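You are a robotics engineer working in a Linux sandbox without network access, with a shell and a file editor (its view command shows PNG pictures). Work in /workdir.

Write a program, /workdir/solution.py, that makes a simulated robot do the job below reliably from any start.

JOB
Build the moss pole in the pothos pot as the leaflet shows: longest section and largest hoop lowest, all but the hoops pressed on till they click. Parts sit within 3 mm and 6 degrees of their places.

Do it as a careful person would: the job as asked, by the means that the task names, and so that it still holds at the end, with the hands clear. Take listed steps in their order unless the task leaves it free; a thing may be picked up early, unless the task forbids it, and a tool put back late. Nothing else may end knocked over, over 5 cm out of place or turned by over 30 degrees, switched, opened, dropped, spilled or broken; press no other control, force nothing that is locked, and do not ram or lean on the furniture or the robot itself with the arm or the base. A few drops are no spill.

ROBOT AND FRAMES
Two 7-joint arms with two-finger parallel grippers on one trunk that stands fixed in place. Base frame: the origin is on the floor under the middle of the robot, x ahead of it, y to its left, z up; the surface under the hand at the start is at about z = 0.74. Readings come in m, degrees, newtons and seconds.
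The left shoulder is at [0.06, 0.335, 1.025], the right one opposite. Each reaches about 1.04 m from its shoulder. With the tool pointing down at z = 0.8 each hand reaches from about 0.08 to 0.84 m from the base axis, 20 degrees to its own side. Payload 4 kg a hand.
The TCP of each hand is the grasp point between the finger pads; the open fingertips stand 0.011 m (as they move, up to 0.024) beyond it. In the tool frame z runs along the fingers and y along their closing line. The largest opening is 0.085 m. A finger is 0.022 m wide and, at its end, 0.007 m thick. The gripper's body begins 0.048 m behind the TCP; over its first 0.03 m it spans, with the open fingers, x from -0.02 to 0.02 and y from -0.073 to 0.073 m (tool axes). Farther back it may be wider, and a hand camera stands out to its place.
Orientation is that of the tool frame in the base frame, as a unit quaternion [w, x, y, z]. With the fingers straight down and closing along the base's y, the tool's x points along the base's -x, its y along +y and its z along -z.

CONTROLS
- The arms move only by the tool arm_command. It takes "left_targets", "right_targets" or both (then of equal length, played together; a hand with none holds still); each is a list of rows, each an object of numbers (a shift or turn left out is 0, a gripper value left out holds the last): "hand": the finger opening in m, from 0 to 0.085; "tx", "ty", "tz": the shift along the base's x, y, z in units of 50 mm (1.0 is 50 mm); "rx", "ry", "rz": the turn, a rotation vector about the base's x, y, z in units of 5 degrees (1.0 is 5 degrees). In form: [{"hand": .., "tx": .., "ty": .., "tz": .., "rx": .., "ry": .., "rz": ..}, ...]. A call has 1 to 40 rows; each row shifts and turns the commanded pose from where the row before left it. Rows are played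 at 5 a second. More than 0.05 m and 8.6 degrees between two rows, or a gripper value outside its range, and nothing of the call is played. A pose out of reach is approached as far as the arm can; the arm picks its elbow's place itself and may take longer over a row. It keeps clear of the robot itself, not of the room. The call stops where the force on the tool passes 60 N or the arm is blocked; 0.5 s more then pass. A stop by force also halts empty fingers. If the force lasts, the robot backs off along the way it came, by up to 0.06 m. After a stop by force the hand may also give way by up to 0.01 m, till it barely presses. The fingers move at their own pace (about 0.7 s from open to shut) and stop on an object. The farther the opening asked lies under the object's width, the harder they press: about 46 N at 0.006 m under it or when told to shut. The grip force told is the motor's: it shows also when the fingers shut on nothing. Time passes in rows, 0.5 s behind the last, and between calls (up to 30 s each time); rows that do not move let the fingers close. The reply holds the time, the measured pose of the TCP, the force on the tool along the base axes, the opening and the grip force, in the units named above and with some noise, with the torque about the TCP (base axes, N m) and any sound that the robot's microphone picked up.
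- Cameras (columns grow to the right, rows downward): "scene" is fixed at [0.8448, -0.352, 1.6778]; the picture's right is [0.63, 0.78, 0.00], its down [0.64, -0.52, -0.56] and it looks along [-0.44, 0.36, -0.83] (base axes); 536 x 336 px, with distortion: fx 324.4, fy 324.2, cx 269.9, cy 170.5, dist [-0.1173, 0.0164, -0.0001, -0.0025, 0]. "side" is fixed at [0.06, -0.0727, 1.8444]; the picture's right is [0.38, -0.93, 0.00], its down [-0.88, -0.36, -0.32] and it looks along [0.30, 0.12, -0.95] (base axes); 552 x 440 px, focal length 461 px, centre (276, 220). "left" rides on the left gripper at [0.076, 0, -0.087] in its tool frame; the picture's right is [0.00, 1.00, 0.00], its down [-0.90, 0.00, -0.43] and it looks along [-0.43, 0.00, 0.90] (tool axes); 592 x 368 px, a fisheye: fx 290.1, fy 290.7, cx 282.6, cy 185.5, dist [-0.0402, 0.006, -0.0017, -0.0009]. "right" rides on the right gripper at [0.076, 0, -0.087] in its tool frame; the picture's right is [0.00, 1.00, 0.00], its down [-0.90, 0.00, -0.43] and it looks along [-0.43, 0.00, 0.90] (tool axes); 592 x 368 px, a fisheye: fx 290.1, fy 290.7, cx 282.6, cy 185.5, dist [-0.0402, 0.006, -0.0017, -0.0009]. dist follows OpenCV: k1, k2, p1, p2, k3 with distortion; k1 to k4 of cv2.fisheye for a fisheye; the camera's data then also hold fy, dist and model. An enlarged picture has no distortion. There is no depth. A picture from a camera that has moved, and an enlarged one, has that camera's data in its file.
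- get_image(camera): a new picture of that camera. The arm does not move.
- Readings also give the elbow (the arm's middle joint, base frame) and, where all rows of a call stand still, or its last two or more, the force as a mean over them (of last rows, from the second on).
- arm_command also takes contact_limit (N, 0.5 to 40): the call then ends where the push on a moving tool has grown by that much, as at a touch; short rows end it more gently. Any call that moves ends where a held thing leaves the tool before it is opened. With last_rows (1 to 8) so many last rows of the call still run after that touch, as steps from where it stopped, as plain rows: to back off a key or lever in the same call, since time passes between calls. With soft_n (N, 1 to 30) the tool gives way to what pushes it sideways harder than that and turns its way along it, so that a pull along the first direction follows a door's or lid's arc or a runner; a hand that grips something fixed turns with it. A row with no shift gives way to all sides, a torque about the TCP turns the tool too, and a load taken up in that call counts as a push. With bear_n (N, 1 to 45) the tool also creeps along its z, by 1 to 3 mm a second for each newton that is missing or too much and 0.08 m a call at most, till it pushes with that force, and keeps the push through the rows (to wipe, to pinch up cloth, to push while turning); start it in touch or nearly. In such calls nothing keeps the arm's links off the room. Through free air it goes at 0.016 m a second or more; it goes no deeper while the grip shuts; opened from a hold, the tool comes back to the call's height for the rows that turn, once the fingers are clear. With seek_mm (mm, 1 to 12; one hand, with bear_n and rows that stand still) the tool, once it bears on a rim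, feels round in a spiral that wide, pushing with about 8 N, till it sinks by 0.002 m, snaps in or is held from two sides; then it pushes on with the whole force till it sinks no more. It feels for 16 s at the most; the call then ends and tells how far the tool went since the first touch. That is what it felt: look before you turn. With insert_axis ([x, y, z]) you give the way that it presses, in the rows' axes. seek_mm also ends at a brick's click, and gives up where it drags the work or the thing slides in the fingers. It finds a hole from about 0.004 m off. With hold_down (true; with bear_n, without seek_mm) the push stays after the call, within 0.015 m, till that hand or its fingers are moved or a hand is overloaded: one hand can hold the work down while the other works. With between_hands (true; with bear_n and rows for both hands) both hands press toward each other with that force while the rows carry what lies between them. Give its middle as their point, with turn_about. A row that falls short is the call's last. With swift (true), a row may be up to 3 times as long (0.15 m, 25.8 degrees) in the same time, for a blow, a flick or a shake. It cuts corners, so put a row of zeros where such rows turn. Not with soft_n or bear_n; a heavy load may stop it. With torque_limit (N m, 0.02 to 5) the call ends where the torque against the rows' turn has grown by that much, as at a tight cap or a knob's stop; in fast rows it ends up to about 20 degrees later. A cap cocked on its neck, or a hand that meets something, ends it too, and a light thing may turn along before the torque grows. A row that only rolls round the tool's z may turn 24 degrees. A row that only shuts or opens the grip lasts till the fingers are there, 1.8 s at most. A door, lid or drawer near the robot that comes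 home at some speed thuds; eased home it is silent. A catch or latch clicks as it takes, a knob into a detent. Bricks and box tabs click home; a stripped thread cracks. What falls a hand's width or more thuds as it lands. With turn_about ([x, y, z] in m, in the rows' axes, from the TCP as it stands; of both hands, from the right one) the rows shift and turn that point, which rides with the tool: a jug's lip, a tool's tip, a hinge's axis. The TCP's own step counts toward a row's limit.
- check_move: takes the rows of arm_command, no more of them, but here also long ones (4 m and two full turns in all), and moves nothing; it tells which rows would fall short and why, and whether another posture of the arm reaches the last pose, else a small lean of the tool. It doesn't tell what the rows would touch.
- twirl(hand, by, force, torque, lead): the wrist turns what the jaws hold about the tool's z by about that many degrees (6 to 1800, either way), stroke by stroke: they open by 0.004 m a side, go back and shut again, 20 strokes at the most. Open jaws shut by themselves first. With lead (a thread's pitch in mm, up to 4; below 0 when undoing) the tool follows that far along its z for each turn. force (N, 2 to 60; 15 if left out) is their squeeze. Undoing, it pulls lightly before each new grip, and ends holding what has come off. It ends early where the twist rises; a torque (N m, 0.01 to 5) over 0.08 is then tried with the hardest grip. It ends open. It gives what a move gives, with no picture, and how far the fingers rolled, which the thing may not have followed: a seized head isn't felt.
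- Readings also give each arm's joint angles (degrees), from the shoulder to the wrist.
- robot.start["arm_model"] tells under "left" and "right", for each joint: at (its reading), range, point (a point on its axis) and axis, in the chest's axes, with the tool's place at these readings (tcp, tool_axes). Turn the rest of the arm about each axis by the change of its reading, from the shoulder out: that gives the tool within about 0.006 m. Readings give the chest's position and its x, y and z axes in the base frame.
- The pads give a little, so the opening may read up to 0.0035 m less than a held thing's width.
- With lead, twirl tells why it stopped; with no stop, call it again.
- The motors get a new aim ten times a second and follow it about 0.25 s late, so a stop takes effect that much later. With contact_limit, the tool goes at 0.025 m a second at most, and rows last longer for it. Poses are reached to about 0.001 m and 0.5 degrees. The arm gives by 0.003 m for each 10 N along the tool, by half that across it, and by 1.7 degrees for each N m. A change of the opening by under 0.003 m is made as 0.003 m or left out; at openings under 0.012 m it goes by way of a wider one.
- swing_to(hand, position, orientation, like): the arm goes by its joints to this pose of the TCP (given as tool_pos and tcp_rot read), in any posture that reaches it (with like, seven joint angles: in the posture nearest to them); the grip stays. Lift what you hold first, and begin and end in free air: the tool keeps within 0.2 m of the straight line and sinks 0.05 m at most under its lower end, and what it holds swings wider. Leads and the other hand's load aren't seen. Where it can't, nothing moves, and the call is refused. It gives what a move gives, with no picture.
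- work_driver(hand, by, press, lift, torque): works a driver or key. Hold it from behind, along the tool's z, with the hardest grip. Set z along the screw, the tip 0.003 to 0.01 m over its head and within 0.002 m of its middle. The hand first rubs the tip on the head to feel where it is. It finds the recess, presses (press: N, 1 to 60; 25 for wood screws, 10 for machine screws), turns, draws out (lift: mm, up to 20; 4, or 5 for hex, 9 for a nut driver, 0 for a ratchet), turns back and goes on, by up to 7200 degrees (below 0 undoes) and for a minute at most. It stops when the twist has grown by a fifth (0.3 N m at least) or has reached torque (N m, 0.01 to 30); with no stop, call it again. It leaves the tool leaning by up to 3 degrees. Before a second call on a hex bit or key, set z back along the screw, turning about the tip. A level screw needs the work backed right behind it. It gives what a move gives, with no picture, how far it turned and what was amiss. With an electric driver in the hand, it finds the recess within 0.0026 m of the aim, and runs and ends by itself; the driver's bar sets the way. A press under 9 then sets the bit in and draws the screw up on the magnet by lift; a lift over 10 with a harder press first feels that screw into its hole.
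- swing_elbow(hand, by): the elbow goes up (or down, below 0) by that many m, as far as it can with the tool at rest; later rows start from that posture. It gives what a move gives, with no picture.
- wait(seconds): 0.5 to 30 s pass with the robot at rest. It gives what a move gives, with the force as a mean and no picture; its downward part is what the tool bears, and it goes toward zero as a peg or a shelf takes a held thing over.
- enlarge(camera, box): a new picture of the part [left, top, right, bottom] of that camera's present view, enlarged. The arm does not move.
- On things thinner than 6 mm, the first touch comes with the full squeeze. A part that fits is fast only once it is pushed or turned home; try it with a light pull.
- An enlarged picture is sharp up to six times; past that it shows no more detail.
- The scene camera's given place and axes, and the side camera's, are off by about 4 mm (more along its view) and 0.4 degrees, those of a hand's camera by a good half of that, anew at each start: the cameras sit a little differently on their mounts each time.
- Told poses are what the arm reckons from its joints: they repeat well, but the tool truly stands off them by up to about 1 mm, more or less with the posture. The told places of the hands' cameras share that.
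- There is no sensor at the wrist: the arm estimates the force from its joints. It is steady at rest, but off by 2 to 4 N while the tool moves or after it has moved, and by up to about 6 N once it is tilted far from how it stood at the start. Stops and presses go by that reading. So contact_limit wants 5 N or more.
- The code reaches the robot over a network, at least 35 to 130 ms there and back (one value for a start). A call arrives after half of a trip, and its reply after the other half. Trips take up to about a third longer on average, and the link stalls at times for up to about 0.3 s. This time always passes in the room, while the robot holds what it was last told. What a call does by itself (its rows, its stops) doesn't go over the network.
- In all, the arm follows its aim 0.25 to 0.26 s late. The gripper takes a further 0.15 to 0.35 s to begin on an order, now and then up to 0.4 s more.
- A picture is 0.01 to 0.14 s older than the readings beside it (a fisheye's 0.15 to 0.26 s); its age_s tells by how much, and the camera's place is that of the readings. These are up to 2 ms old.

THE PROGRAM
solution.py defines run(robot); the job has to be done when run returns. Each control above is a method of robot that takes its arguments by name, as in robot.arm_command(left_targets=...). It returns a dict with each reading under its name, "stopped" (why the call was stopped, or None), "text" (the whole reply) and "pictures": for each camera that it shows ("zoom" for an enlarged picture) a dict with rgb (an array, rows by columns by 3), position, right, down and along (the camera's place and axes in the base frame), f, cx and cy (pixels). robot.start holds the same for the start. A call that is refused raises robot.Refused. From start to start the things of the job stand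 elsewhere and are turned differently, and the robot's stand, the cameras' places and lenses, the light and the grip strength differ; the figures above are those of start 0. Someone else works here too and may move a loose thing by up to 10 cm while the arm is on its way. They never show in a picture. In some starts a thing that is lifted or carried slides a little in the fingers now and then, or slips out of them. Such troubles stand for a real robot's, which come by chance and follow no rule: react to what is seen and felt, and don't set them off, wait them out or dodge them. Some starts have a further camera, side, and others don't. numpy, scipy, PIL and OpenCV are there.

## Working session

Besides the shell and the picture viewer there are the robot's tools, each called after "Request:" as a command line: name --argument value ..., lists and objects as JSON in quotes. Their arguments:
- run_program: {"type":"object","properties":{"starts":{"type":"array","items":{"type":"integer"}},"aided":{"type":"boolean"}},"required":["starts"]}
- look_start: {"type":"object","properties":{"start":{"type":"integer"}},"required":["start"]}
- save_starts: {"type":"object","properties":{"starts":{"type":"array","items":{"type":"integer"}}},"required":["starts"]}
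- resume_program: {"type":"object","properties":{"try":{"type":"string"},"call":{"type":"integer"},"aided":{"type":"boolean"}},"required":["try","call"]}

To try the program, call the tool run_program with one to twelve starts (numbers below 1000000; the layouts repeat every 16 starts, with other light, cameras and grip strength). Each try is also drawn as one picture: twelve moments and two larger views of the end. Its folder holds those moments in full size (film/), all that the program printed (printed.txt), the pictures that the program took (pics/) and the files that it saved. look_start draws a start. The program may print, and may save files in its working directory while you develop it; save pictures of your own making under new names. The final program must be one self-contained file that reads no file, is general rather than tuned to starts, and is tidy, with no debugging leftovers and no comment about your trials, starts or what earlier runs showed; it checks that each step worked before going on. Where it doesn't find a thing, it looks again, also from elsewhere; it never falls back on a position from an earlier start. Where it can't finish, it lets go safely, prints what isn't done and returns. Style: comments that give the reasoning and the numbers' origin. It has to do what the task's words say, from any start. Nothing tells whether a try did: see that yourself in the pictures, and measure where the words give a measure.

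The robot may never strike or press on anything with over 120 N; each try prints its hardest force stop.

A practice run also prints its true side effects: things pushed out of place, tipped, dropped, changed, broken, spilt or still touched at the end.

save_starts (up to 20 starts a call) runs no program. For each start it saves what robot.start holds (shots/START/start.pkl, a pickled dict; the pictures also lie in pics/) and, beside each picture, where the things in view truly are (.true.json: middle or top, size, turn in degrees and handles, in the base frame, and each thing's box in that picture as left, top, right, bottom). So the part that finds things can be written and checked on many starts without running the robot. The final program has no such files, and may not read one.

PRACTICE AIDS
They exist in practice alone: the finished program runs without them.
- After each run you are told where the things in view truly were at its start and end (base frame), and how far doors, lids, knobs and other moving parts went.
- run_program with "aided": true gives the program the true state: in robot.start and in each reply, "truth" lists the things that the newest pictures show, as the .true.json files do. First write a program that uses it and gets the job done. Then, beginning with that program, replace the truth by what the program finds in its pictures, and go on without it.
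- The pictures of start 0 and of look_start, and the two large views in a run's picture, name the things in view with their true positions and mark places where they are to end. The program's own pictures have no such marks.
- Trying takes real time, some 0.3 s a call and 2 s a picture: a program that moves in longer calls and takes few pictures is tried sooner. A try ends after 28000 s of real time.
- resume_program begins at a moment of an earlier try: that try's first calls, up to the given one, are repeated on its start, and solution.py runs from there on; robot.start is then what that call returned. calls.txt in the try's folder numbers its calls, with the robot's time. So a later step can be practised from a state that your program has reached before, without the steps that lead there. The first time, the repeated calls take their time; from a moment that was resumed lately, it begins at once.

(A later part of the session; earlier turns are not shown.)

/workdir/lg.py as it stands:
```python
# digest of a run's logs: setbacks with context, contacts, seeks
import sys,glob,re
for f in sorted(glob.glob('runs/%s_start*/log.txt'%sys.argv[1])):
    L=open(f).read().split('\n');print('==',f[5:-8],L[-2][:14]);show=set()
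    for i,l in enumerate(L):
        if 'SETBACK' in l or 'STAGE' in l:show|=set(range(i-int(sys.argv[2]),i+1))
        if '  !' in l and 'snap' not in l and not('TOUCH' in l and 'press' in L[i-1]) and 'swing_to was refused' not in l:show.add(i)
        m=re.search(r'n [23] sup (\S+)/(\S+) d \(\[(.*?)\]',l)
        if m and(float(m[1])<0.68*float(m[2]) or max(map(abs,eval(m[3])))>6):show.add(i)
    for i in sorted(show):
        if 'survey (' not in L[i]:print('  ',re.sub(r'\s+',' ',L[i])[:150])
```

Request:
run_program --starts '[13,14,15,16,17,18,20,23]'

```text
start 13: the program ran to its end; ended at 1448 s after 947 calls; force stops 0; side effects: none; picture: runs/023_start13/film.png
truly, at the start (base frame, m): potted pothos middle [0.409, 0.079, 0.815], turned 82.0 degrees; large hoop middle [0.485, -0.14, 0.756], turned -67.0 degrees; medium hoop middle [0.525, -0.303, 0.756], turned -90.0 degrees; small hoop middle [0.326, -0.12, 0.756], turned 87.0 degrees; black stake middle [0.268, 0.293, 0.761], turned 110.0 degrees; long coir section middle [0.52, 0.508, 0.772], turned -178.0 degrees; medium coir section middle [0.422, 0.483, 0.772], turned -135.0 degrees; short coir section middle [0.596, 0.378, 0.772], turned -134.0 degrees; white drip cup middle [0.35, -0.258, 0.775], turned 85.0 degrees; yellow lid middle [0.292, -0.372, 0.753], turned 126.0 degrees; right pole parts board middle [0.455, -0.225, 0.744], turned -90.0 degrees; left pole parts board middle [0.444, 0.378, 0.768], turned -86.0 degrees; pole leaflet middle [0.761, -0.01, 0.873], turned -89.0 degrees
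truly, at the end (base frame, m): potted pothos middle [0.342, 0.056, 0.815], turned 81.0 degrees; large hoop middle [0.365, 0.062, 0.923], turned 164.0 degrees; medium hoop middle [0.365, 0.062, 0.999], turned -15.0 degrees; small hoop middle [0.365, 0.061, 1.058], turned -179.0 degrees; black stake middle [0.365, 0.061, 0.817], turned 107.0 degrees; long coir section middle [0.365, 0.061, 0.891], turned 9.0 degrees; medium coir section middle [0.365, 0.061, 0.977], turned 64.0 degrees; short coir section middle [0.365, 0.061, 1.044], turned 84.0 degrees; white drip cup middle [0.365, 0.061, 1.092], turned -65.0 degrees; yellow lid middle [0.365, 0.061, 1.116], turned 38.0 degrees; right pole parts board middle [0.455, -0.225, 0.744], turned -90.0 degrees; left pole parts board middle [0.444, 0.378, 0.768], turned -86.0 degrees
truly, parts that move: brown carton right wall turns from 90 (shut) to 0 (open) degrees: 2 at the start, 2 to 2 on the way, 2 at the end; brown carton right bottom flap turns from 90 (shut) to 0 (open) degrees: -0 at the start, -0 to -0 on the way, -0 at the end; brown carton right top flap turns from 90 (shut) to 0 (open) degrees: -0 at the start, -0 to -0 on the way, -0 at the end; brown carton back wall turns from 90 (shut) to 0 (open) degrees: 178 at the start, 178 to 178 on the way, 178 at the end; brown carton back top flap turns from 90 (shut) to 0 (open) degrees: 0 at the start, 0 to 0 on the way, 0 at the end; brown carton back bottom flap turns from 90 (shut) to 0 (open) degrees: 0 at the start, 0 to 0 on the way, 0 at the end
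stake: the pot is not where it should be
The moss pole is built.

start 14: the program ran to its end; ended at 1285 s after 869 calls; force stops 0; side effects: none; picture: runs/023_start14/film.png
truly, at the start (base frame, m): potted pothos middle [0.599, 0.107, 0.815], turned 90.0 degrees; large hoop middle [0.613, -0.114, 0.756], turned -40.0 degrees; medium hoop middle [0.693, -0.312, 0.756], turned -5.0 degrees; small hoop middle [0.423, -0.002, 0.747], turned -167.0 degrees; black stake middle [0.463, 0.363, 0.772], turned 105.0 degrees; long coir section middle [0.639, 0.498, 0.772], turned 7.0 degrees; medium coir section middle [0.513, 0.532, 0.772], turned 69.0 degrees; short coir section middle [0.663, 0.382, 0.772], turned -14.0 degrees; white drip cup middle [0.5, -0.263, 0.775], turned 120.0 degrees; yellow lid middle [0.402, -0.335, 0.756], turned -148.0 degrees; right pole parts board middle [0.555, -0.225, 0.744], turned -90.0 degrees; left pole parts board middle [0.556, 0.404, 0.768], turned -85.0 degrees
truly, at the end (base frame, m): potted pothos middle [0.599, 0.107, 0.815], turned 90.0 degrees; large hoop middle [0.621, 0.116, 0.923], turned 0.0 degrees; medium hoop middle [0.621, 0.116, 0.999], turned 75.0 degrees; small hoop middle [0.621, 0.116, 1.058], turned 180.0 degrees; black stake middle [0.621, 0.116, 0.817], turned -64.0 degrees; long coir section middle [0.621, 0.116, 0.891], turned 112.0 degrees; medium coir section middle [0.621, 0.116, 0.977], turned -167.0 degrees; short coir section middle [0.621, 0.116, 1.044], turned -139.0 degrees; white drip cup middle [0.621, 0.116, 1.092], turned -149.0 degrees; yellow lid middle [0.621, 0.116, 1.116], turned -117.0 degrees; right pole parts board middle [0.555, -0.225, 0.744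], turned -90.0 degrees
truly, parts that move: brown carton right wall turns from 90 (shut) to 0 (open) degrees: 2 at the start, 2 to 2 on the way, 2 at the end; brown carton right bottom flap turns from 90 (shut) to 0 (open) degrees: -0 at the start, -0 to -0 on the way, -0 at the end; brown carton back bottom flap turns from 90 (shut) to 0 (open) degrees: 0 at the start, 0 to 0 on the way, 0 at the end; brown carton back wall turns from 90 (shut) to 0 (open) degrees: 178 at the start, 178 to 178 on the way, 178 at the end; brown carton back top flap turns from 90 (shut) to 0 (open) degrees: 0 at the start, 0 to 0 on the way, 0 at the end
The moss pole is built.

start 15: the program ran to its end; ended at 1325 s after 892 calls; force stops 0; side effects: none; picture: runs/023_start15/film.png
truly, at the start (base frame, m): potted pothos middle [0.612, 0.148, 0.815], turned -84.0 degrees; large hoop middle [0.62, -0.092, 0.756], turned -83.0 degrees; medium hoop middle [0.638, -0.229, 0.756], turned -83.0 degrees; small hoop middle [0.435, -0.038, 0.756], turned -86.0 degrees; black stake middle [0.44, 0.417, 0.772], turned 31.0 degrees; long coir section middle [0.514, 0.582, 0.771], turned 4.0 degrees; medium coir section middle [0.486, 0.515, 0.795], turned -92.0 degrees; short coir section middle [0.709, 0.438, 0.771], turned 33.0 degrees; white drip cup middle [0.504, -0.205, 0.775], turned 53.0 degrees; yellow lid middle [0.495, -0.326, 0.755], turned 28.0 degrees; right pole parts board middle [0.559, -0.16, 0.744], turned -83.0 degrees; left pole parts board middle [0.544, 0.453, 0.768], turned -92.0 degrees
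truly, at the end (base frame, m): potted pothos middle [0.612, 0.148, 0.815], turned -84.0 degrees; large hoop middle [0.592, 0.137, 0.923], turned 179.0 degrees; medium hoop middle [0.591, 0.137, 0.999], turned -109.0 degrees; small hoop middle [0.591, 0.136, 1.058], turned 33.0 degrees; black stake middle [0.591, 0.137, 0.817], turned -177.0 degrees; long coir section middle [0.591, 0.137, 0.891], turned -101.0 degrees; medium coir section middle [0.591, 0.137, 0.977], turned 97.0 degrees; short coir section middle [0.591, 0.137, 1.044], turned -160.0 degrees; white drip cup middle [0.591, 0.137, 1.092], turned 156.0 degrees; yellow lid middle [0.591, 0.137, 1.116], turned 151.0 degrees; left pole parts board middle [0.544, 0.453, 0.768], turned -92.0 degrees
truly, parts that move: brown carton right bottom flap turns from 90 (shut) to 0 (open) degrees: -0 at the start, -0 to -0 on the way, -0 at the end; brown carton right wall turns from 90 (shut) to 0 (open) degrees: 2 at the start, 2 to 2 on the way, 2 at the end; brown carton back bottom flap turns from 90 (shut) to 0 (open) degrees: 0 at the start, 0 to 0 on the way, 0 at the end; brown carton back wall turns from 90 (shut) to 0 (open) degrees: 178 at the start, 178 to 178 on the way, 178 at the end
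The moss pole is built.

start 16: the program ran to its end; ended at 1186 s after 841 calls; force stops 0; side effects: none; picture: runs/023_start16/film.png
truly, at the start (base frame, m): potted pothos middle [0.342, 0.034, 0.815], turned 5.0 degrees; large hoop middle [0.479, -0.209, 0.756], turned -93.0 degrees; medium hoop middle [0.472, -0.346, 0.756], turned -93.0 degrees; small hoop middle [0.319, -0.163, 0.756], turned -127.0 degrees; black stake middle [0.533, 0.449, 0.763], turned -15.0 degrees; long coir section middle [0.451, 0.391, 0.772], turned 144.0 degrees; medium coir section middle [0.385, 0.443, 0.772], turned 29.0 degrees; short coir section middle [0.367, 0.255, 0.772], turned -83.0 degrees; white drip cup middle [0.345, -0.34, 0.775], turned -119.0 degrees; yellow lid middle [0.236, -0.271, 0.754], turned 155.0 degrees; left pole parts board middle [0.379, 0.348, 0.768], turned -93.0 degrees; right pole parts board middle [0.406, -0.265, 0.744], turned -93.0 degrees; pole leaflet middle [0.721, -0.023, 0.873], turned -97.0 degrees
truly, at the end (base frame, m): potted pothos middle [0.342, 0.034, 0.815], turned 5.0 degrees; large hoop middle [0.353, 0.013, 0.923], turned -91.0 degrees; medium hoop middle [0.353, 0.013, 0.999], turned 151.0 degrees; small hoop middle [0.352, 0.013, 1.058], turned 31.0 degrees; black stake middle [0.353, 0.013, 0.817], turned 160.0 degrees; long coir section middle [0.353, 0.013, 0.891], turned 14.0 degrees; medium coir section middle [0.353, 0.013, 0.977], turned 93.0 degrees; short coir section middle [0.353, 0.013, 1.044], turned 103.0 degrees; white drip cup middle [0.353, 0.013, 1.092], turned 96.0 degrees; yellow lid middle [0.353, 0.013, 1.116], turned -118.0 degrees; right pole parts board middle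 [0.406, -0.265, 0.744], turned -93.0 degrees; left pole parts board middle [0.379, 0.348, 0.768], turned -93.0 degrees; green tape gun middle [0.397, 0.698, 0.769], turned 4.0 degrees
truly, parts that move: brown carton right top flap turns from 90 (shut) to 0 (open) degrees: -0 at the start, -0 to -0 on the way, -0 at the end; brown carton right wall turns from 90 (shut) to 0 (open) degrees: 2 at the start, 2 to 2 on the way, 2 at the end; brown carton right bottom flap turns from 90 (shut) to 0 (open) degrees: -0 at the start, -0 to -0 on the way, -0 at the end; brown carton back wall turns from 90 (shut) to 0 (open) degrees: 178 at the start, 178 to 178 on the way, 178 at the end
The moss pole is built.

start 17: the program ran to its end; ended at 2160 s after 1310 calls; force stops 0; side effects: none; picture: runs/023_start17/film.png
truly, at the start (base frame, m): potted pothos middle [0.487, 0.079, 0.815], turned 94.0 degrees; large hoop middle [0.598, -0.15, 0.756], turned 110.0 degrees; medium hoop middle [0.56, -0.316, 0.756], turned -152.0 degrees; small hoop middle [0.39, -0.148, 0.756], turned -126.0 degrees; black stake middle [0.372, 0.238, 0.772], turned -89.0 degrees; long coir section middle [0.594, 0.545, 0.771], turned -42.0 degrees; medium coir section middle [0.514, 0.467, 0.772], turned 54.0 degrees; short coir section middle [0.43, 0.441, 0.772], turned 49.0 degrees; white drip cup middle [0.429, -0.254, 0.775], turned -109.0 degrees; yellow lid middle [0.342, -0.359, 0.755], turned 52.0 degrees; right pole parts board middle [0.497, -0.225, 0.744], turned -86.0 degrees; left pole parts board middle [0.485, 0.39, 0.768], turned -85.0 degrees
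truly, at the end (base frame, m): potted pothos middle [0.487, 0.079, 0.815], turned 94.0 degrees; large hoop middle [0.598, -0.15, 0.756], turned 110.0 degrees; medium hoop middle [0.56, -0.316, 0.756], turned -152.0 degrees; small hoop middle [0.39, -0.148, 0.756], turned -126.0 degrees; black stake middle [0.404, 0.187, 0.769], turned 66.0 degrees; long coir section middle [0.594, 0.545, 0.771], turned -42.0 degrees; medium coir section middle [0.514, 0.467, 0.772], turned 54.0 degrees; short coir section middle [0.43, 0.441, 0.772], turned 49.0 degrees; white drip cup middle [0.429, -0.254, 0.775], turned -109.0 degrees; yellow lid middle [0.342, -0.359, 0.755], turned 52.0 degrees; right pole parts board middle [0.497, -0.225, 0.744], turned -86.0 degrees; left pole parts board middle [0.485, 0.39, 0.768], turned -85.0 degrees
stake: the stake is no longer where it was
stake: no room to grasp the stake
stake: no room to grasp the stake
stake: no room to grasp the stake
stake: no room to grasp the stake
stake: no room to grasp the stake
stake: no room to grasp the stake
stake: no room to grasp the stake
stake: no room to grasp the stake
stake: no room to grasp the stake
stake: no room to grasp the stake
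stake: no room to grasp the stake
Not done: stake, long section, large hoop, medium section, medium hoop, short section, small hoop, cup, lid

start 18: the program ran to its end; ended at 1260 s after 859 calls; force stops 0; side effects: none; picture: runs/023_start18/film.png
truly, at the start (base frame, m): potted pothos middle [0.484, 0.046, 0.815], turned -83.0 degrees; large hoop middle [0.546, -0.154, 0.756], turned -90.0 degrees; medium hoop middle [0.505, -0.296, 0.756], turned -78.0 degrees; small hoop middle [0.36, -0.157, 0.756], turned -54.0 degrees; black stake middle [0.63, 0.346, 0.763], turned 160.0 degrees; long coir section middle [0.471, 0.382, 0.771], turned 23.0 degrees; medium coir section middle [0.434, 0.454, 0.771], turned 98.0 degrees; short coir section middle [0.381, 0.223, 0.771], turned -3.0 degrees; white drip cup middle [0.371, -0.3, 0.775], turned -90.0 degrees; yellow lid middle [0.439, -0.418, 0.756], turned 161.0 degrees; left pole parts board middle [0.469, 0.342, 0.768], turned -94.0 degrees; right pole parts board middle [0.456, -0.276, 0.744], turned -90.0 degrees; pole leaflet middle [0.764, 0.043, 0.873], turned -93.0 degrees
truly, at the end (base frame, m): potted pothos middle [0.484, 0.046, 0.815], turned -83.0 degrees; large hoop middle [0.463, 0.034, 0.923], turned -165.0 degrees; medium hoop middle [0.463, 0.035, 0.999], turned -164.0 degrees; small hoop middle [0.463, 0.034, 1.058], turned -165.0 degrees; black stake middle [0.463, 0.034, 0.817], turned -142.0 degrees; long coir section middle [0.463, 0.034, 0.891], turned -177.0 degrees; medium coir section middle [0.463, 0.034, 0.977], turned -156.0 degrees; short coir section middle [0.463, 0.034, 1.044], turned 67.0 degrees; white drip cup middle [0.463, 0.034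, 1.092], turned 74.0 degrees; yellow lid middle [0.463, 0.034, 1.116], turned 12.0 degrees; right pole parts board middle [0.456, -0.276, 0.744], turned -90.0 degrees; left pole parts board middle [0.469, 0.342, 0.768], turned -94.0 degrees; green tape gun middle [0.446, 0.698, 0.769], turned 4.0 degrees
truly, parts that move: brown carton right wall turns from 90 (shut) to 0 (open) degrees: 2 at the start, 2 to 2 on the way, 2 at the end; brown carton right bottom flap turns from 90 (shut) to 0 (open) degrees: -0 at the start, -0 to -0 on the way, -0 at the end; brown carton right top flap turns from 90 (shut) to 0 (open) degrees: -0 at the start, -0 to -0 on the way, -0 at the end; brown carton back wall turns from 90 (shut) to 0 (open) degrees: 178 at the start, 178 to 178 on the way, 178 at the end; brown carton back bottom flap turns from 90 (shut) to 0 (open) degrees: 0 at the start, 0 to 0 on the way, 0 at the end
The moss pole is built.

start 20: the program ran to its end; ended at 1589 s after 1024 calls; force stops 0; side effects: none; picture: runs/023_start20/film.png
truly, at the start (base frame, m): potted pothos middle [0.651, -0.056, 0.815], turned 94.0 degrees; large hoop middle [0.586, -0.264, 0.756], turned -175.0 degrees; medium hoop middle [0.686, -0.437, 0.756], turned -128.0 degrees; small hoop middle [0.408, -0.138, 0.747], turned 53.0 degrees; black stake middle [0.689, 0.107, 0.772], turned -68.0 degrees; long coir section middle [0.597, 0.534, 0.762], turned 90.0 degrees; medium coir section middle [0.602, 0.297, 0.772], turned -50.0 degrees; short coir section middle [0.419, 0.341, 0.772], turned -55.0 degrees; white drip cup middle [0.466, -0.389, 0.775], turned -97.0 degrees; yellow lid middle [0.425, -0.513, 0.756], turned -145.0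 degrees; right pole parts board middle [0.553, -0.374, 0.744], turned -97.0 degrees; left pole parts board middle [0.55, 0.232, 0.768], turned -91.0 degrees
truly, at the end (base frame, m): potted pothos middle [0.652, -0.057, 0.815], turned 95.0 degrees; large hoop middle [0.673, -0.047, 0.923], turned 61.0 degrees; medium hoop middle [0.673, -0.047, 0.999], turned -180.0 degrees; small hoop middle [0.673, -0.047, 1.058], turned -134.0 degrees; black stake middle [0.673, -0.047, 0.817], turned 107.0 degrees; long coir section middle [0.673, -0.047, 0.891], turned 170.0 degrees; medium coir section middle [0.673, -0.047, 0.977], turned 67.0 degrees; short coir section middle [0.673, -0.047, 1.044], turned -169.0 degrees; white drip cup middle [0.673, -0.047, 1.092], turned 68.0 degrees; yellow lid middle [0.673, -0.047, 1.116], turned 7.0 degrees; right pole parts board middle [0.553, -0.374, 0.744], turned -97.0 degrees; green tape gun middle [0.546, 0.598, 0.769], turned 4.0 degrees
truly, parts that move: brown carton right bottom flap turns from 90 (shut) to 0 (open) degrees: -0 at the start, -0 to -0 on the way, -0 at the end; brown carton right wall turns from 90 (shut) to 0 (open) degrees: 2 at the start, 2 to 2 on the way, 2 at the end; brown carton right top flap turns from 90 (shut) to 0 (open) degrees: -0 at the start, -0 to -0 on the way, -0 at the end; brown carton back bottom flap turns from 90 (shut) to 0 (open) degrees: 0 at the start, 0 to 0 on the way, 0 at the end; brown carton back wall turns from 90 (shut) to 0 (open) degrees: 178 at the start, 178 to 178 on the way, 178 at the end; brown carton back top flap turns from 90 (shut) to 0 (open) degrees: 0 at the start, 0 to 0 on the way, 0 at the end
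medium section: the medium section is not where it should be
The moss pole is built.

start 23: the program ran to its end; ended at 1236 s after 854 calls; force stops 0; side effects: none; picture: runs/023_start23/film.png
truly, at the start (base frame, m): potted pothos middle [0.543, 0.043, 0.815], turned -102.0 degrees; large hoop middle [0.578, -0.2, 0.756], turned -85.0 degrees; medium hoop middle [0.591, -0.338, 0.756], turned -85.0 degrees; small hoop middle [0.352, -0.103, 0.752], turned -94.0 degrees; black stake middle [0.344, 0.393, 0.772], turned 111.0 degrees; long coir section middle [0.509, 0.474, 0.772], turned -82.0 degrees; medium coir section middle [0.589, 0.394, 0.772], turned -122.0 degrees; short coir section middle [0.458, 0.255, 0.771], turned 135.0 degrees; white drip cup middle [0.453, -0.282, 0.775], turned 0.0 degrees; yellow lid middle [0.393, -0.402, 0.756], turned 172.0 degrees; left pole parts board middle [0.505, 0.335, 0.768], turned -90.0 degrees; right pole parts board middle [0.514, -0.267, 0.744], turned -85.0 degrees
truly, at the end (base frame, m): potted pothos middle [0.543, 0.043, 0.815], turned -102.0 degrees; large hoop middle [0.52, 0.039, 0.923], turned -170.0 degrees; medium hoop middle [0.52, 0.038, 0.999], turned 15.0 degrees; small hoop middle [0.52, 0.039, 1.058], turned -165.0 degrees; black stake middle [0.52, 0.039, 0.817], turned 150.0 degrees; long coir section middle [0.52, 0.039, 0.891], turned -164.0 degrees; medium coir section middle [0.52, 0.039, 0.977], turned -154.0 degrees; short coir section middle [0.52, 0.039, 1.044], turned 101.0 degrees; white drip cup middle [0.52, 0.039, 1.092], turned -165.0 degrees; yellow lid middle [0.52, 0.039, 1.116], turned -12.0 degrees; right pole parts board middle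 [0.514, -0.267, 0.744], turned -85.0 degrees; left pole parts board middle [0.505, 0.335, 0.768], turned -90.0 degrees
truly, parts that move: brown carton right wall turns from 90 (shut) to 0 (open) degrees: 2 at the start, 2 to 2 on the way, 2 at the end; brown carton right bottom flap turns from 90 (shut) to 0 (open) degrees: -0 at the start, -0 to -0 on the way, -0 at the end; brown carton right top flap turns from 90 (shut) to 0 (open) degrees: -0 at the start, -0 to -0 on the way, -0 at the end; brown carton back wall turns from 90 (shut) to 0 (open) degrees: 178 at the start, 178 to 178 on the way, 178 at the end; brown carton back bottom flap turns from 90 (shut) to 0 (open) degrees: 0 at the start, 0 to 0 on the way, 0 at the end
The moss pole is built.
```

```bash
cd /workdir; ls; wc -l src/*; python3 lg.py 023 2 | head -150
```

```text
base.py
dat.py
dbg.py
dev.py
ed.py
exp1.py
exp2.py
exp3.py
exp4.py
exp5.py
exp6.py
exp7.py
exp8.py
exp9.py
fv.py
hlp.py
kin.py
last.sh
lg.py
lst.py
mk.sh
mont.py
pics
runs
shots
slides.py
solution.py
src
src_017
start0
sv.py
t1.py
t10.py
t11.py
t12.py
t13.py
t14.py
t2.py
t3.py
t4.py
t5.py
t6.py
t7.py
t8.py
t9.py
v
  106 src/a_head.py
  136 src/b_parts.py
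   43 src/c_list.py
  105 src/d_body.py
  254 src/e_pic.py
  281 src/f_survey.py
   50 src/g_room.py
  286 src/h_hands.py
  180 src/i_plan.py
  372 src/j_job.py
 1813 total
== 023_start13 1442.1 #944 < 
    155.0 #105 find F0 n 3 sup 0.07/0.30 d None 0.53 0.53 0.51 0.55 0.54 0.00 0.54 0.56 0.55 0.51 0.58 0.00 0.00 0.41 0.44 0.51 0.53 0.41 0.00 0.00 0.17 
    178.2 #118 find F1 n 6 sup 0.06/0.30 d None 
    178.2 #118 SETBACK the pot is not where it should be
== 023_start14 1279.7 #866 < 
== 023_start15 1319.8 #889 < 
    308.0 #206 find F8 n 3 sup 0.63/0.55 d ([0.9, -13.3, 0.5], 0.2) 0.99
   1285.4 #870 find F64 n 3 sup 0.43/0.70 d ([-0.1, -0.2, 1.7], 0.9) 0.80
== 023_start16 1175.4 #838 < 
    357.9 #251 ! arm_command row 10 (left hand): TOUCH None [('left', [1.9, 1.7, 3.3], 0.0176)]
== 023_start17 2138.5 #1305 S
    164.4 #111 find F1 n 3 sup 0.74/0.60 d ([-0.2, -1.3, 0.7], 0.1) 0.87
    164.4 #111 < inspect [337.7, 237.2, 771.1] tilt 89.7
    164.4 #111 < choose_pick STAGE left m0.2 w18 slack14 th90^ tilt0 exit0
    175.5 #116 last F2 sup 0.03 [-0.1, 0.0, 0.0]
    175.5 #116 SETBACK the stake is no longer where it was
    332.8 #219 find F4 n 3 sup 0.71/0.60 d ([-1.6, -1.1, 2.4], 0.8) 0.95
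    332.8 #219 < inspect [378.6, 190.6, 792.4] tilt 133.0
    332.8 #219 SETBACK no room to grasp the stake
    515.0 #326 find F6 n 3 sup 0.68/0.60 d ([-1.1, -1.3, 1.2], 0.7) 0.95
    515.0 #326 < inspect [378.7, 190.4, 792.7] tilt 133.1
    515.0 #326 SETBACK no room to grasp the stake
    692.5 #435 find F8 n 3 sup 0.71/0.60 d ([-1.2, -1.3, 1.3], 0.8) 0.95
    692.5 #435 < inspect [378.5, 190.5, 792.6] tilt 133.0
    692.5 #435 SETBACK no room to grasp the stake
    865.7 #543 find F10 n 3 sup 0.72/0.60 d ([-1.3, -1.3, 2.5], 0.9) 0.96
    865.7 #543 < inspect [378.8, 190.4, 792.6] tilt 133.0
    865.7 #543 SETBACK no room to grasp the stake
   1054.2 #654 find F12 n 3 sup 0.72/0.60 d ([-1.0, -1.4, 0.8], 0.7) 0.94
   1054.2 #654 < inspect [378.8, 190.5, 792.6] tilt 133.1
   1054.2 #654 SETBACK no room to grasp the stake
   1233.0 #763 find F14 n 3 sup 0.72/0.60 d ([-1.0, -1.3, 1.5], 0.7) 0.95
   1233.0 #763 < inspect [378.7, 190.6, 792.6] tilt 133.1
   1233.0 #763 SETBACK no room to grasp the stake
   1410.6 #872 find F16 n 3 sup 0.71/0.60 d ([-1.5, -1.1, 2.8], 1.0) 0.96
   1410.6 #872 < inspect [378.7, 190.5, 792.6] tilt 133.0
   1410.6 #872 SETBACK no room to grasp the stake
   1589.6 #983 find F18 n 3 sup 0.71/0.60 d ([-0.9, -1.4, 1.4], 0.7) 0.95
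   1589.6 #983 < inspect [378.8, 190.5, 792.9] tilt 133.0
   1589.6 #983 SETBACK no room to grasp the stake
   1766.2 #1089 find F20 n 3 sup 0.71/0.60 d ([-0.9, -1.3, 1.8], 0.7) 0.96
   1766.2 #1089 < inspect [378.8, 190.4, 792.6] tilt 133.0
   1766.2 #1089 SETBACK no room to grasp the stake
   1944.1 #1196 find F22 n 3 sup 0.70/0.60 d ([-1.8, -1.3, 3.4], 1.4) 0.94
   1944.1 #1196 < inspect [378.7, 190.4, 792.9] tilt 133.1
   1944.1 #1196 SETBACK no room to grasp the stake
   2138.5 #1305 find F24 n 3 sup 0.73/0.60 d ([-1.0, -1.4, 1.4], 0.9) 0.96
   2138.5 #1305 < inspect [378.8, 190.5, 792.8] tilt 133.0
   2138.5 #1305 SETBACK no room to grasp the stake
== 023_start18 1254.7 #856 < 
== 023_start20 1583.5 #1021 <
    174.7 #117 find F1 n 3 sup 0.76/0.60 d ([-1.2, -1.7, 2.7], 0.3) 1.00
    174.7 #117 < inspect [656.0, 93.9, 771.2] tilt 89.7
    174.7 #117 < choose_pick STAGE left m-0.3 w18 slack14 th90^ tilt15 exit0
    213.1 #137 ! arm_command row 22 (left hand): TOUCH None [('left', [0.8, -2.9, 2.0], 0.0177)]
    389.1 #247 find F10 n 3 sup 0.59/0.55 d ([-0.2, -1.9, 0.1], 0.2) 0.89
    389.1 #247 < inspect [652.0, 533.9, 761.6] tilt 89.9
    389.1 #247 < choose_pick STAGE left m-2.1 w45 slack8 th90v tilt15 exit0
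    434.6 #264 ! arm_command row 22 (left hand): TOUCH None [('left', [0.0, -0.7, 2.1], 0.0449)]
    658.8 #415 ! arm_command row 8 (right hand): TOUCH None [('right', [-1.2, 0.7, -2.2], 0.036)]
    694.5 #431 > inspect medium section
    723.0 #444 find F26 n 3 sup 0.01/0.55 d None 1.00
    723.0 #444 SETBACK the medium section is not where it should be
   1141.2 #728 ! arm_command row 7 (left hand): TOUCH None [('left', [-1.1, -3.5, 3.4], 0.0177)]
   1144.3 #729 ! arm_command row 2 (left hand): it sank and bears again, or is held from two sides None [('left', [-0.7, -2.6, 3.8], 0.0177)]
== 023_start23 1225.7 #851 < 
   1111.4 #766 ! arm_command row 4 (left hand): the held thing left the tool None [('left', [0.4, -2.0, -2.4], 0.0383)]
```

```bash
cd /workdir; cat src/a_head.py src/b_parts.py src/c_list.py src/d_body.py
```

```text
"""Build the moss pole in the pothos pot.

The hand cameras survey the table. Every part is a solid of revolution, so one contour
fit finds it on the table, in the fingers and on the pole. For each part a grasp is chosen
that serves both for picking it up and for setting it on; the part is lowered till it
seats, let go, and pressed with the fingertips till it clicks.

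Lengths are in metres and angles in degrees unless a name or comment says otherwise.
"""
import itertools
from collections import namedtuple

import cv2
import numpy as np
from scipy import ndimage
from scipy.spatial import cKDTree
from scipy.spatial.transform import Rotation

MM = 0.001
EX, EY, UP = np.eye(3)
HANDS = ("left", "right")
TABLE_Z = 0.740             # from the task
BOARD_Z = TABLE_Z + 0.0085  # the boards under the parts are 8.5 mm thick


class Setback(Exception):
    """A step did not work; the caller looks again and tries anew."""


# ---------------------------------------------------------------- geometry

def unit(v):
    v = np.asarray(v, float)
    return v / (np.linalg.norm(v, axis=-1, keepdims=True) + 1e-12)


def heading(degrees):
    a = np.radians(degrees)
    return np.stack([np.cos(a), np.sin(a), np.zeros_like(a)], -1)


def leaning(tilt, towards):
    """The unit vector that leans from upright by tilt towards a heading."""
    return UP * np.cos(np.radians(tilt)) + heading(towards) * np.sin(np.radians(tilt))


def angle(a, b):
    return np.degrees(np.arccos(np.clip(unit(a) @ unit(b), -1, 1)))


def turn(axis, degrees):
    return Rotation.from_rotvec(unit(axis) * np.radians(degrees)).as_matrix()


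def turn_onto(a, b):
    """The least turn that takes direction a to direction b."""
    return turn(np.cross(a, b), angle(a, b))


def axes(z, x=None):
    """The frame with this z whose x comes nearest to the given one."""
    z = unit(z)
    if x is None:
        x = EX if abs(z[0]) < 0.9 else EY
    x = unit(x - z * (z @ x))
    return np.column_stack([x, np.cross(z, x), z])


def ramp(value, zero, one):
    return np.clip((value - zero) / (one - zero), 0, 1)


def thinned(points, cell):
    """One point for each occupied cube of that size."""
    keys = np.floor(points / cell).astype(np.int64) @ [1 << 40, 1 << 20, 1]
    return points[np.unique(keys, return_index=True)[1]]


class Pose:
    """A place p and axes R. A part's p is the middle of its foot, its z points up the pole."""

    def __init__(self, p, R):
        self.p, self.R = np.array(p, float), np.array(R, float)

    @property
    def z(self):
        return self.R[:, 2]

    def __matmul__(self, other):
        return Pose(self.p + self.R @ other.p, self.R @ other.R)

    def inverse(self):
        return Pose(-self.p @ self.R, self.R.T)

    def outer(self, points):
        return np.asarray(points) @ self.R.T + self.p

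    def inner(self, points):
        return (np.asarray(points) - self.p) @ self.R

    def shifted(self, by):
        return Pose(self.p + by, self.R)

    def along(self, distance):
        return self.p + self.z * distance


# ---------------------------------------------------------------- the parts

ANY, BLACK, COIR, GREEN, WHITE, YELLOW, TEAL = range(7)


class Solid:
    """A solid of revolution.

    The outline lists corners (radius mm, height mm, colour of the face that follows) from
    the foot outwards, up and back to the axis. A hoop has a ring besides: (radius, height,
    radius of its tube) in mm.
    """
    CELL = 0.25 * MM

    def __init__(self, outline, ring=None):
        outline = np.array(outline, float)
        self.corners, self.colours = outline[:, :2] * MM, outline[:, 2].astype(int)
        self.ring = None if ring is None else np.array(ring) * MM
        self.height = self.corners[:, 1].max()
        self.radius = self.corners[:, 0].max() if ring is None else self.ring[0] + self.ring[2]
        cells = np.round(self.corners / self.CELL).astype(np.int32) + [0, 1]
        self.filled = np.zeros(cells.max(0)[::-1] + 2, np.uint8)
        cv2.fillPoly(self.filled, [cells], 1)
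        self.filled = cv2.erode(self.filled, np.ones((5, 5)))    # so that no edge hides itself
        circles = self._circles(4 * MM)
        self.profile = cKDTree(circles)
        self.skin = np.concatenate([    # points all over the surface, 4 mm apart
            heading(np.linspace(0, 360, int(2 * np.pi * r / (4 * MM)) + 1, False)) * r + UP * z
            for r, z in circles])

    def _circles(self, spacing):
        circles = []
        for a, b in zip(self.corners, self.corners[1:]):
            circles += list(np.linspace(a, b, int(np.linalg.norm(b - a) / spacing) + 1, False))
        if self.ring is not None:
            circles += [self.ring[:2] + side * self.ring[2]
                        for side in np.array([[1, 0], [0, 1], [-1, 0]])]
        return np.array(circles)

    def distance(self, points):
        """How far points of the solid's own frame lie from its surface, up to 3 cm."""
        flat = np.column_stack([np.hypot(points[:, 0], points[:, 1]), points[:, 2]])
        near = (flat[:, 0] < self.radius + 0.03) & (np.abs(flat[:, 1] - self.height / 2)
                                                    < self.height / 2 + 0.03)
        distance = np.full(len(points), 0.03)
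        distance[near] = np.minimum(self.profile.query(flat[near])[0], 0.03)
        return distance

    def span(self, pose):
        """A few points that span the solid at a pose."""
        return pose.outer(self.skin[::11])

    def hides(self, eye, points, skip=1.5 * MM):
        """Which points the solid covers, seen from the eye; all in the solid's own frame."""
        rays = unit(eye - points)
        steps = skip + np.linspace(0, 1, 48) ** 1.6 * np.linalg.norm(eye - points, axis=1).min()
        probes = points[:, None] + rays[:, None] * steps[:, None]
        column = np.hypot(probes[..., 0], probes[..., 1]) / self.CELL + 0.5
        row = probes[..., 2] / self.CELL + 1.5
        rows, columns = self.filled.shape
        return self.filled[np.clip(row, 0, rows - 1).astype(int),
                           np.clip(column, 0, columns - 1).astype(int)].any(1)

    def contour(self, eye, spacing):
        """The edges that show from the eye: points, their direction along the edge and
        across it (square to the view), and the colours behind and ahead of the edge."""
        found = []

        def add(points, along, across, behind, ahead):
            found.append([points, np.broadcast_to(along, points.shape),
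                          np.broadcast_to(across, points.shape),
                          np.broadcast_to(behind, len(points)),
                          np.broadcast_to(ahead, len(points))])

        def circle(r, z):
            count = int(np.clip(2 * np.pi * r / spacing, 12, 72))
            out = heading(np.linspace(0, 360, count, False))
            points, along = out * r + UP * z, np.cross(UP, out)
            return points, out, along, unit(np.cross(along, points - eye))

        runs = np.roll(self.corners, -1, 0) - self.corners
        for i, (r, z) in enumerate(self.corners):
            if r == 0:
                continue
            points, out, along, across = circle(r, z)
            sides = np.full((2, len(points)), ANY)
            for face, away in ((i - 1, -1), (i, 1)):
                dr, dz = runs[face]
                faces_eye = ((out * dz - UP * dr) * (eye - points)).sum(1) > 0
                ahead = ((out * dr + UP * dz) * away * across).sum(1) > 0
                sides[ahead[faces_eye].astype(int), faces_eye] = self.colours[face]
            keep = sides.any(0)
            add(points[keep], along[keep], across[keep], *sides[:, keep])
            # An outer wall also has two flanks, where the view grazes it.
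            dr, dz = runs[i]
            cosine = (r + (eye[2] - z) * dr / max(dz, MM)) / (np.hypot(*eye[:2]) + 1e-9)
            if dz > 5 * MM and abs(cosine) < 1:
                count = int(dz / spacing) + 1
                share = ((np.arange(count) + 0.5) / count)[:, None]
                for side in (-1, 1):
                    out = heading(np.degrees(np.arctan2(eye[1], eye[0]) + side * np.arccos(cosine)))
                    add(out * (r + dr * share) + UP * (z + dz * share), unit(out * dr + UP * dz),
                        unit(out * dz - UP * dr), self.colours[i], ANY)
        if self.ring is not None:
            points, out, along, across = circle(*self.ring[:2])
            for side in (-1, 1):
                add(points + side * across * self.ring[2], along, side * across, GREEN, ANY)
        found = [np.concatenate(column) for column in zip(*found)]
        seen = ~self.hides(eye, found[0])
        return [column[seen] for column in found]


# The sizes below were measured in enlarged pictures of the parts.

def section_solid(length):
    return Solid([(0, 32, ANY), (10.3, 32, ANY), (10.3, 0, BLACK), (20.8, 0, BLACK),
                  (21.2, 4, COIR), (22.9, 4.9, COIR), (22.9, length - 4.9, COIR),
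                  (21.2, length - 4, BLACK), (20.8, length, BLACK), (8.9, length, BLACK),
                  (8.9, length + 28.5, BLACK), (7.5, length + 30, BLACK), (0, length + 30, BLACK)])


HUB = [(9.6, 0, GREEN), (18, 0, GREEN), (18, 14, GREEN), (9.5, 14, GREEN)]
HUB_ON_SPIGOT = [(0, 0, GREEN), (18, 0, GREEN), (18, 14, GREEN), (8.9, 14, BLACK),
                 (8.9, 28.5, BLACK), (7.5, 30, BLACK), (0, 30, BLACK)]
STAKE_PIN = [(0, 0, BLACK), (4.3, 0, BLACK), (5.9, 1.7, BLACK), (5.9, 44, BLACK)]
STAKE_HEAD = [(22, 44, BLACK), (22.9, 45, BLACK), (22.9, 53, BLACK), (22, 53.9, BLACK),
              (8.9, 53.9, BLACK), (8.9, 67.8, BLACK), (7.5, 69.2, BLACK), (0, 69.2, BLACK)]
CUP = Solid([(0, 17, ANY), (10.3, 17, ANY), (10.3, 0, WHITE), (18, 0, WHITE), (18, 16, WHITE),
             (24.45, 20, WHITE), (24.45, 52, WHITE), (21.45, 52, WHITE), (21.4, 21.3, WHITE),
             (0, 21.3, WHITE)])
LID = Solid([(0, 10, YELLOW), (24.8, 10, YELLOW), (24.8, 0, YELLOW), (27.9, 0, YELLOW),
             (27.95, 12, YELLOW), (25.5, 15, YELLOW), (0, 15, YELLOW)])
POT = Solid([(0, 0, ANY), (55, 0, TEAL), (73.2, 86, TEAL), (69.1, 86, TEAL), (67.6, 75.4, ANY),
             (11, 75.4, BLACK), (11, 85.5, BLACK), (7.7, 85.5, BLACK), (6.4, 83.8, ANY),
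             (6.4, 40, ANY), (0, 40, ANY)])

# A place to hold a part: the height on it of the pads' lowest corner, its width there, the
# leans of the tool from the part's axis that keep the fingers off the rest of it, and by how
# much the fingers open wider. The better grips are listed first.
Grip = namedtuple("Grip", "low width leans slack", defaults=[0.014])
UP_TO_LEVEL = (0, 15, 30, 40, 50, 60, 70, 80, 90)
PAST_LEVEL = UP_TO_LEVEL + (105, 120)

# solid, fitted: its shape when loose, and what shows of it on the pole.
# tilts: how it may lie; the first is how it rests on flat ground.
# support: the share of its outline that a right fit usually finds; wrong fits get a third.
# seat: the height on it at which the next part's foot ends.
# press: the opening at which the fingertips press it home; None for a hoop.
# short: how far above its seat it may be let go.
Part = namedtuple("Part", "name solid fitted tilts support grips seat press short", defaults=[0])


def section(name, length):
    solid = section_solid(length)
    grips = [Grip((length + 4.5) * MM, 0.018, UP_TO_LEVEL), Grip((length - 26) * MM, 0.045, PAST_LEVEL),
             Grip((length + 10) * MM, 0.018, UP_TO_LEVEL, 6 * MM), Grip(6 * MM, 0.045, PAST_LEVEL[6:], 8 * MM)]
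    return Part(name, solid, solid, (90, 0), 0.55, grips, length * MM, 0.0)


def hoop(name, radius):
    ring = (radius, 2.6, 2.4)
    grips = [Grip(2.5 * MM, 0.036, (0, 12, 24)), Grip(5 * MM, 0.036, (0, 12, 24))]
    return Part(name, Solid(HUB, ring), Solid(HUB_ON_SPIGOT, ring), (0, 14), 0.7, grips, 0.014, None)


# Fingers stay 4 mm off the shoulder under a spigot: touched there, a lying part shoots away.
STAKE_GRIPS = [Grip(0.058, 0.018, UP_TO_LEVEL), Grip(0.039, 0.045, PAST_LEVEL),
               Grip(0.058, 0.018, UP_TO_LEVEL, 6 * MM)]
POTHOS = Part("pot", POT, POT, (0,), 0.3, [], 0.0421, None)
PARTS = [    # in the leaflet's order
    # The stake's pin is 44 mm long; it slides down the last 18 mm, so the hand stays over the leaves.
    Part("stake", Solid(STAKE_PIN + STAKE_HEAD), Solid([(0, 44, BLACK)] + STAKE_HEAD), (68.5, 90, 130),
         0.6, STAKE_GRIPS, 0.0539, 0.0, 0.018),
    section("long section", 80), hoop("large hoop", 57.85),
    section("medium section", 62), hoop("medium hoop", 49.85),
    section("short section", 44), hoop("small hoop", 41.85),
    Part("cup", CUP, CUP, (0, 90), 0.7, [Grip(0.026, 0.0485, PAST_LEVEL)], 0.042, 0.038),
    Part("lid", LID, LID, (0, 15), 0.7, [Grip(3 * MM, 0.056, (0, 12, 20, 28))], 0.015, 0.0)]

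# ---------------------------------------------------------------- the robot's shape

FULL_OPENING = 0.085
CAMERA_AT = np.array([0.076, 0.0, -0.087])     # in the tool frame, from the task
CAMERA_AXES = axes([-0.43, 0.0, 0.903], EY)    # right, down, along


def tip_reach(opening):
    """How far the fingertips stand beyond the TCP: 11 mm open, 24 mm shut, on a 57 mm link."""
    return 0.011 + 0.057 * (np.sqrt(1 - ((opening - 0.011) / 0.114) ** 2) - 0.76)


def finger_boxes(opening):
    """Fingers and palm as boxes (low corner, high corner, rounding) in the tool frame."""
    half, tip = opening / 2 / MM, tip_reach(opening) / MM
    finger = np.array([
        [-11, half, tip - 38, 11, half + 8, tip, 0],                     # pad
        [-7.5, half, tip - 45, 7.5, half + 15, tip - 6.5, 0],            # its backing
        [-15, half + 2, tip - 55, 15, half + 30, tip - 42, 4],           # knuckle
        [-20, max(half - 4, 0), tip - 72, 20, half + 33, tip - 48, 4],   # links
        [-20, 0, -95, 20, 70, tip - 72, 4]])
    twin = finger[:, [0, 4, 2, 3, 1, 5, 6]] * [1, -1, 1, 1, -1, 1, 1]
    return np.vstack([finger, twin, [-20, -38, -80, 20, 38, -48, 2]]) * MM


WRIST_BOXES = MM * np.array([
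    [-40, -40, -180, 40, 40, -70, 25],     # gripper's base
    [-53, -25, -123, -20, 25, -77, 3],     # box on its back
    [62, -18, -116, 99, 18, -78, 4],       # camera
    [30, -15, -130, 85, 15, -98, 4],       # its bracket
    [0, -47, -185, 75, 47, -120, 15],      # wrist module
    [-47, -47, -356, 47, 47, -130, 40]])   # wrist


def box_distance(points, boxes):
    """The least distance of the points from the boxes; below zero inside one."""
    if not len(points):
        return np.inf
    middle, half = (boxes[:, :3] + boxes[:, 3:6]) / 2, (boxes[:, 3:6] - boxes[:, :3]) / 2
    over = np.abs(points[:, None] - middle) - (half - boxes[:, 6:])
    outside = np.sqrt(np.square(np.maximum(over, 0)).sum(2))
    return (outside + np.minimum(over.max(2), 0) - boxes[:, 6]).min()


def segment_distance(points, a, b):
    share = np.clip((points - a) @ (b - a) / ((b - a) @ (b - a)), 0, 1)
    return np.linalg.norm(points - a - share[:, None] * (b - a), axis=1)


def about_z(a):
    return np.array([[np.cos(a), -np.sin(a), 0], [np.sin(a), np.cos(a), 0], [0, 0, 1]])


def about_y(a):
    return np.array([[np.cos(a), 0, np.sin(a)], [0, 1, 0], [-np.sin(a), 0, np.cos(a)]])


class Arm:
    """Kinematics of one arm, with the lengths and ranges of robot.start["arm_model"]."""
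    UPPER, FORE, HAND = 0.4208, 0.3143, 0.3093
    LOW = np.array([-175, -126, -175, 2, -175, -117, -175])
    HIGH = np.array([175, 126, 175, 145, 175, 117, 175])
    TOOL_AT_ZERO = np.diag([-1.0, -1.0, 1.0])
    RADIUS = 0.05

    def __init__(self, hand, chest):
        side = 1 if hand == "left" else -1
        self.shoulder = np.asarray(chest) + [0.06, 0.33 * side, 0]
        self.sign = np.array([-side, 1, side, 1, side, 1, side])

    def forward(self, joints):
        """The tool's pose and the places of elbow and wrist."""
        a = np.radians(joints) * self.sign
        upper = about_z(a[0]) @ about_y(a[1])
        fore = upper @ about_z(a[2]) @ about_y(a[3])
        tool = fore @ about_z(a[4]) @ about_y(a[5]) @ about_z(a[6]) @ self.TOOL_AT_ZERO
        elbow = self.shoulder + self.UPPER * upper[:, 2]
        wrist = elbow + self.FORE * fore[:, 2]
        return Pose(wrist + self.HAND * tool[:, 2], tool), elbow, wrist

    def spare(self, joints):
        """Degrees to the nearest end stop. A nearly straight elbow has little reach in
        hand, so its bend counts a third."""
        return min((joints - self.LOW).min(), (self.HIGH - joints).min(), joints[3] / 3)

    def posture(self, tool):
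        """Joint angles for the pose with the elbow up, clear of table and wall; or None."""
        d = tool.along(-self.HAND) - self.shoulder
        reach = np.linalg.norm(d)
        cosine = (reach ** 2 - self.UPPER ** 2 - self.FORE ** 2) / (2 * self.UPPER * self.FORE)
        if abs(cosine) > 1:
            return None
        bend, swivel = np.arccos(cosine), np.arctan2(d[1], d[0])
        lift = np.arccos(d[2] / reach) - np.arctan2(self.FORE * np.sin(bend),
                                                    self.UPPER + self.FORE * cosine)
        m = (about_z(swivel) @ about_y(lift + bend)).T @ tool.R @ self.TOOL_AT_ZERO
        for way in (1, -1):
            joints = self.sign * np.degrees([
                swivel, lift, 0, bend, np.arctan2(way * m[1, 2], way * m[0, 2]),
                way * np.arccos(np.clip(m[2, 2], -1, 1)),
                np.arctan2(way * m[2, 1], -way * m[2, 0])])
            if abs(joints[4]) < 125 and self.spare(joints) > 3:
                return joints
        return None
```

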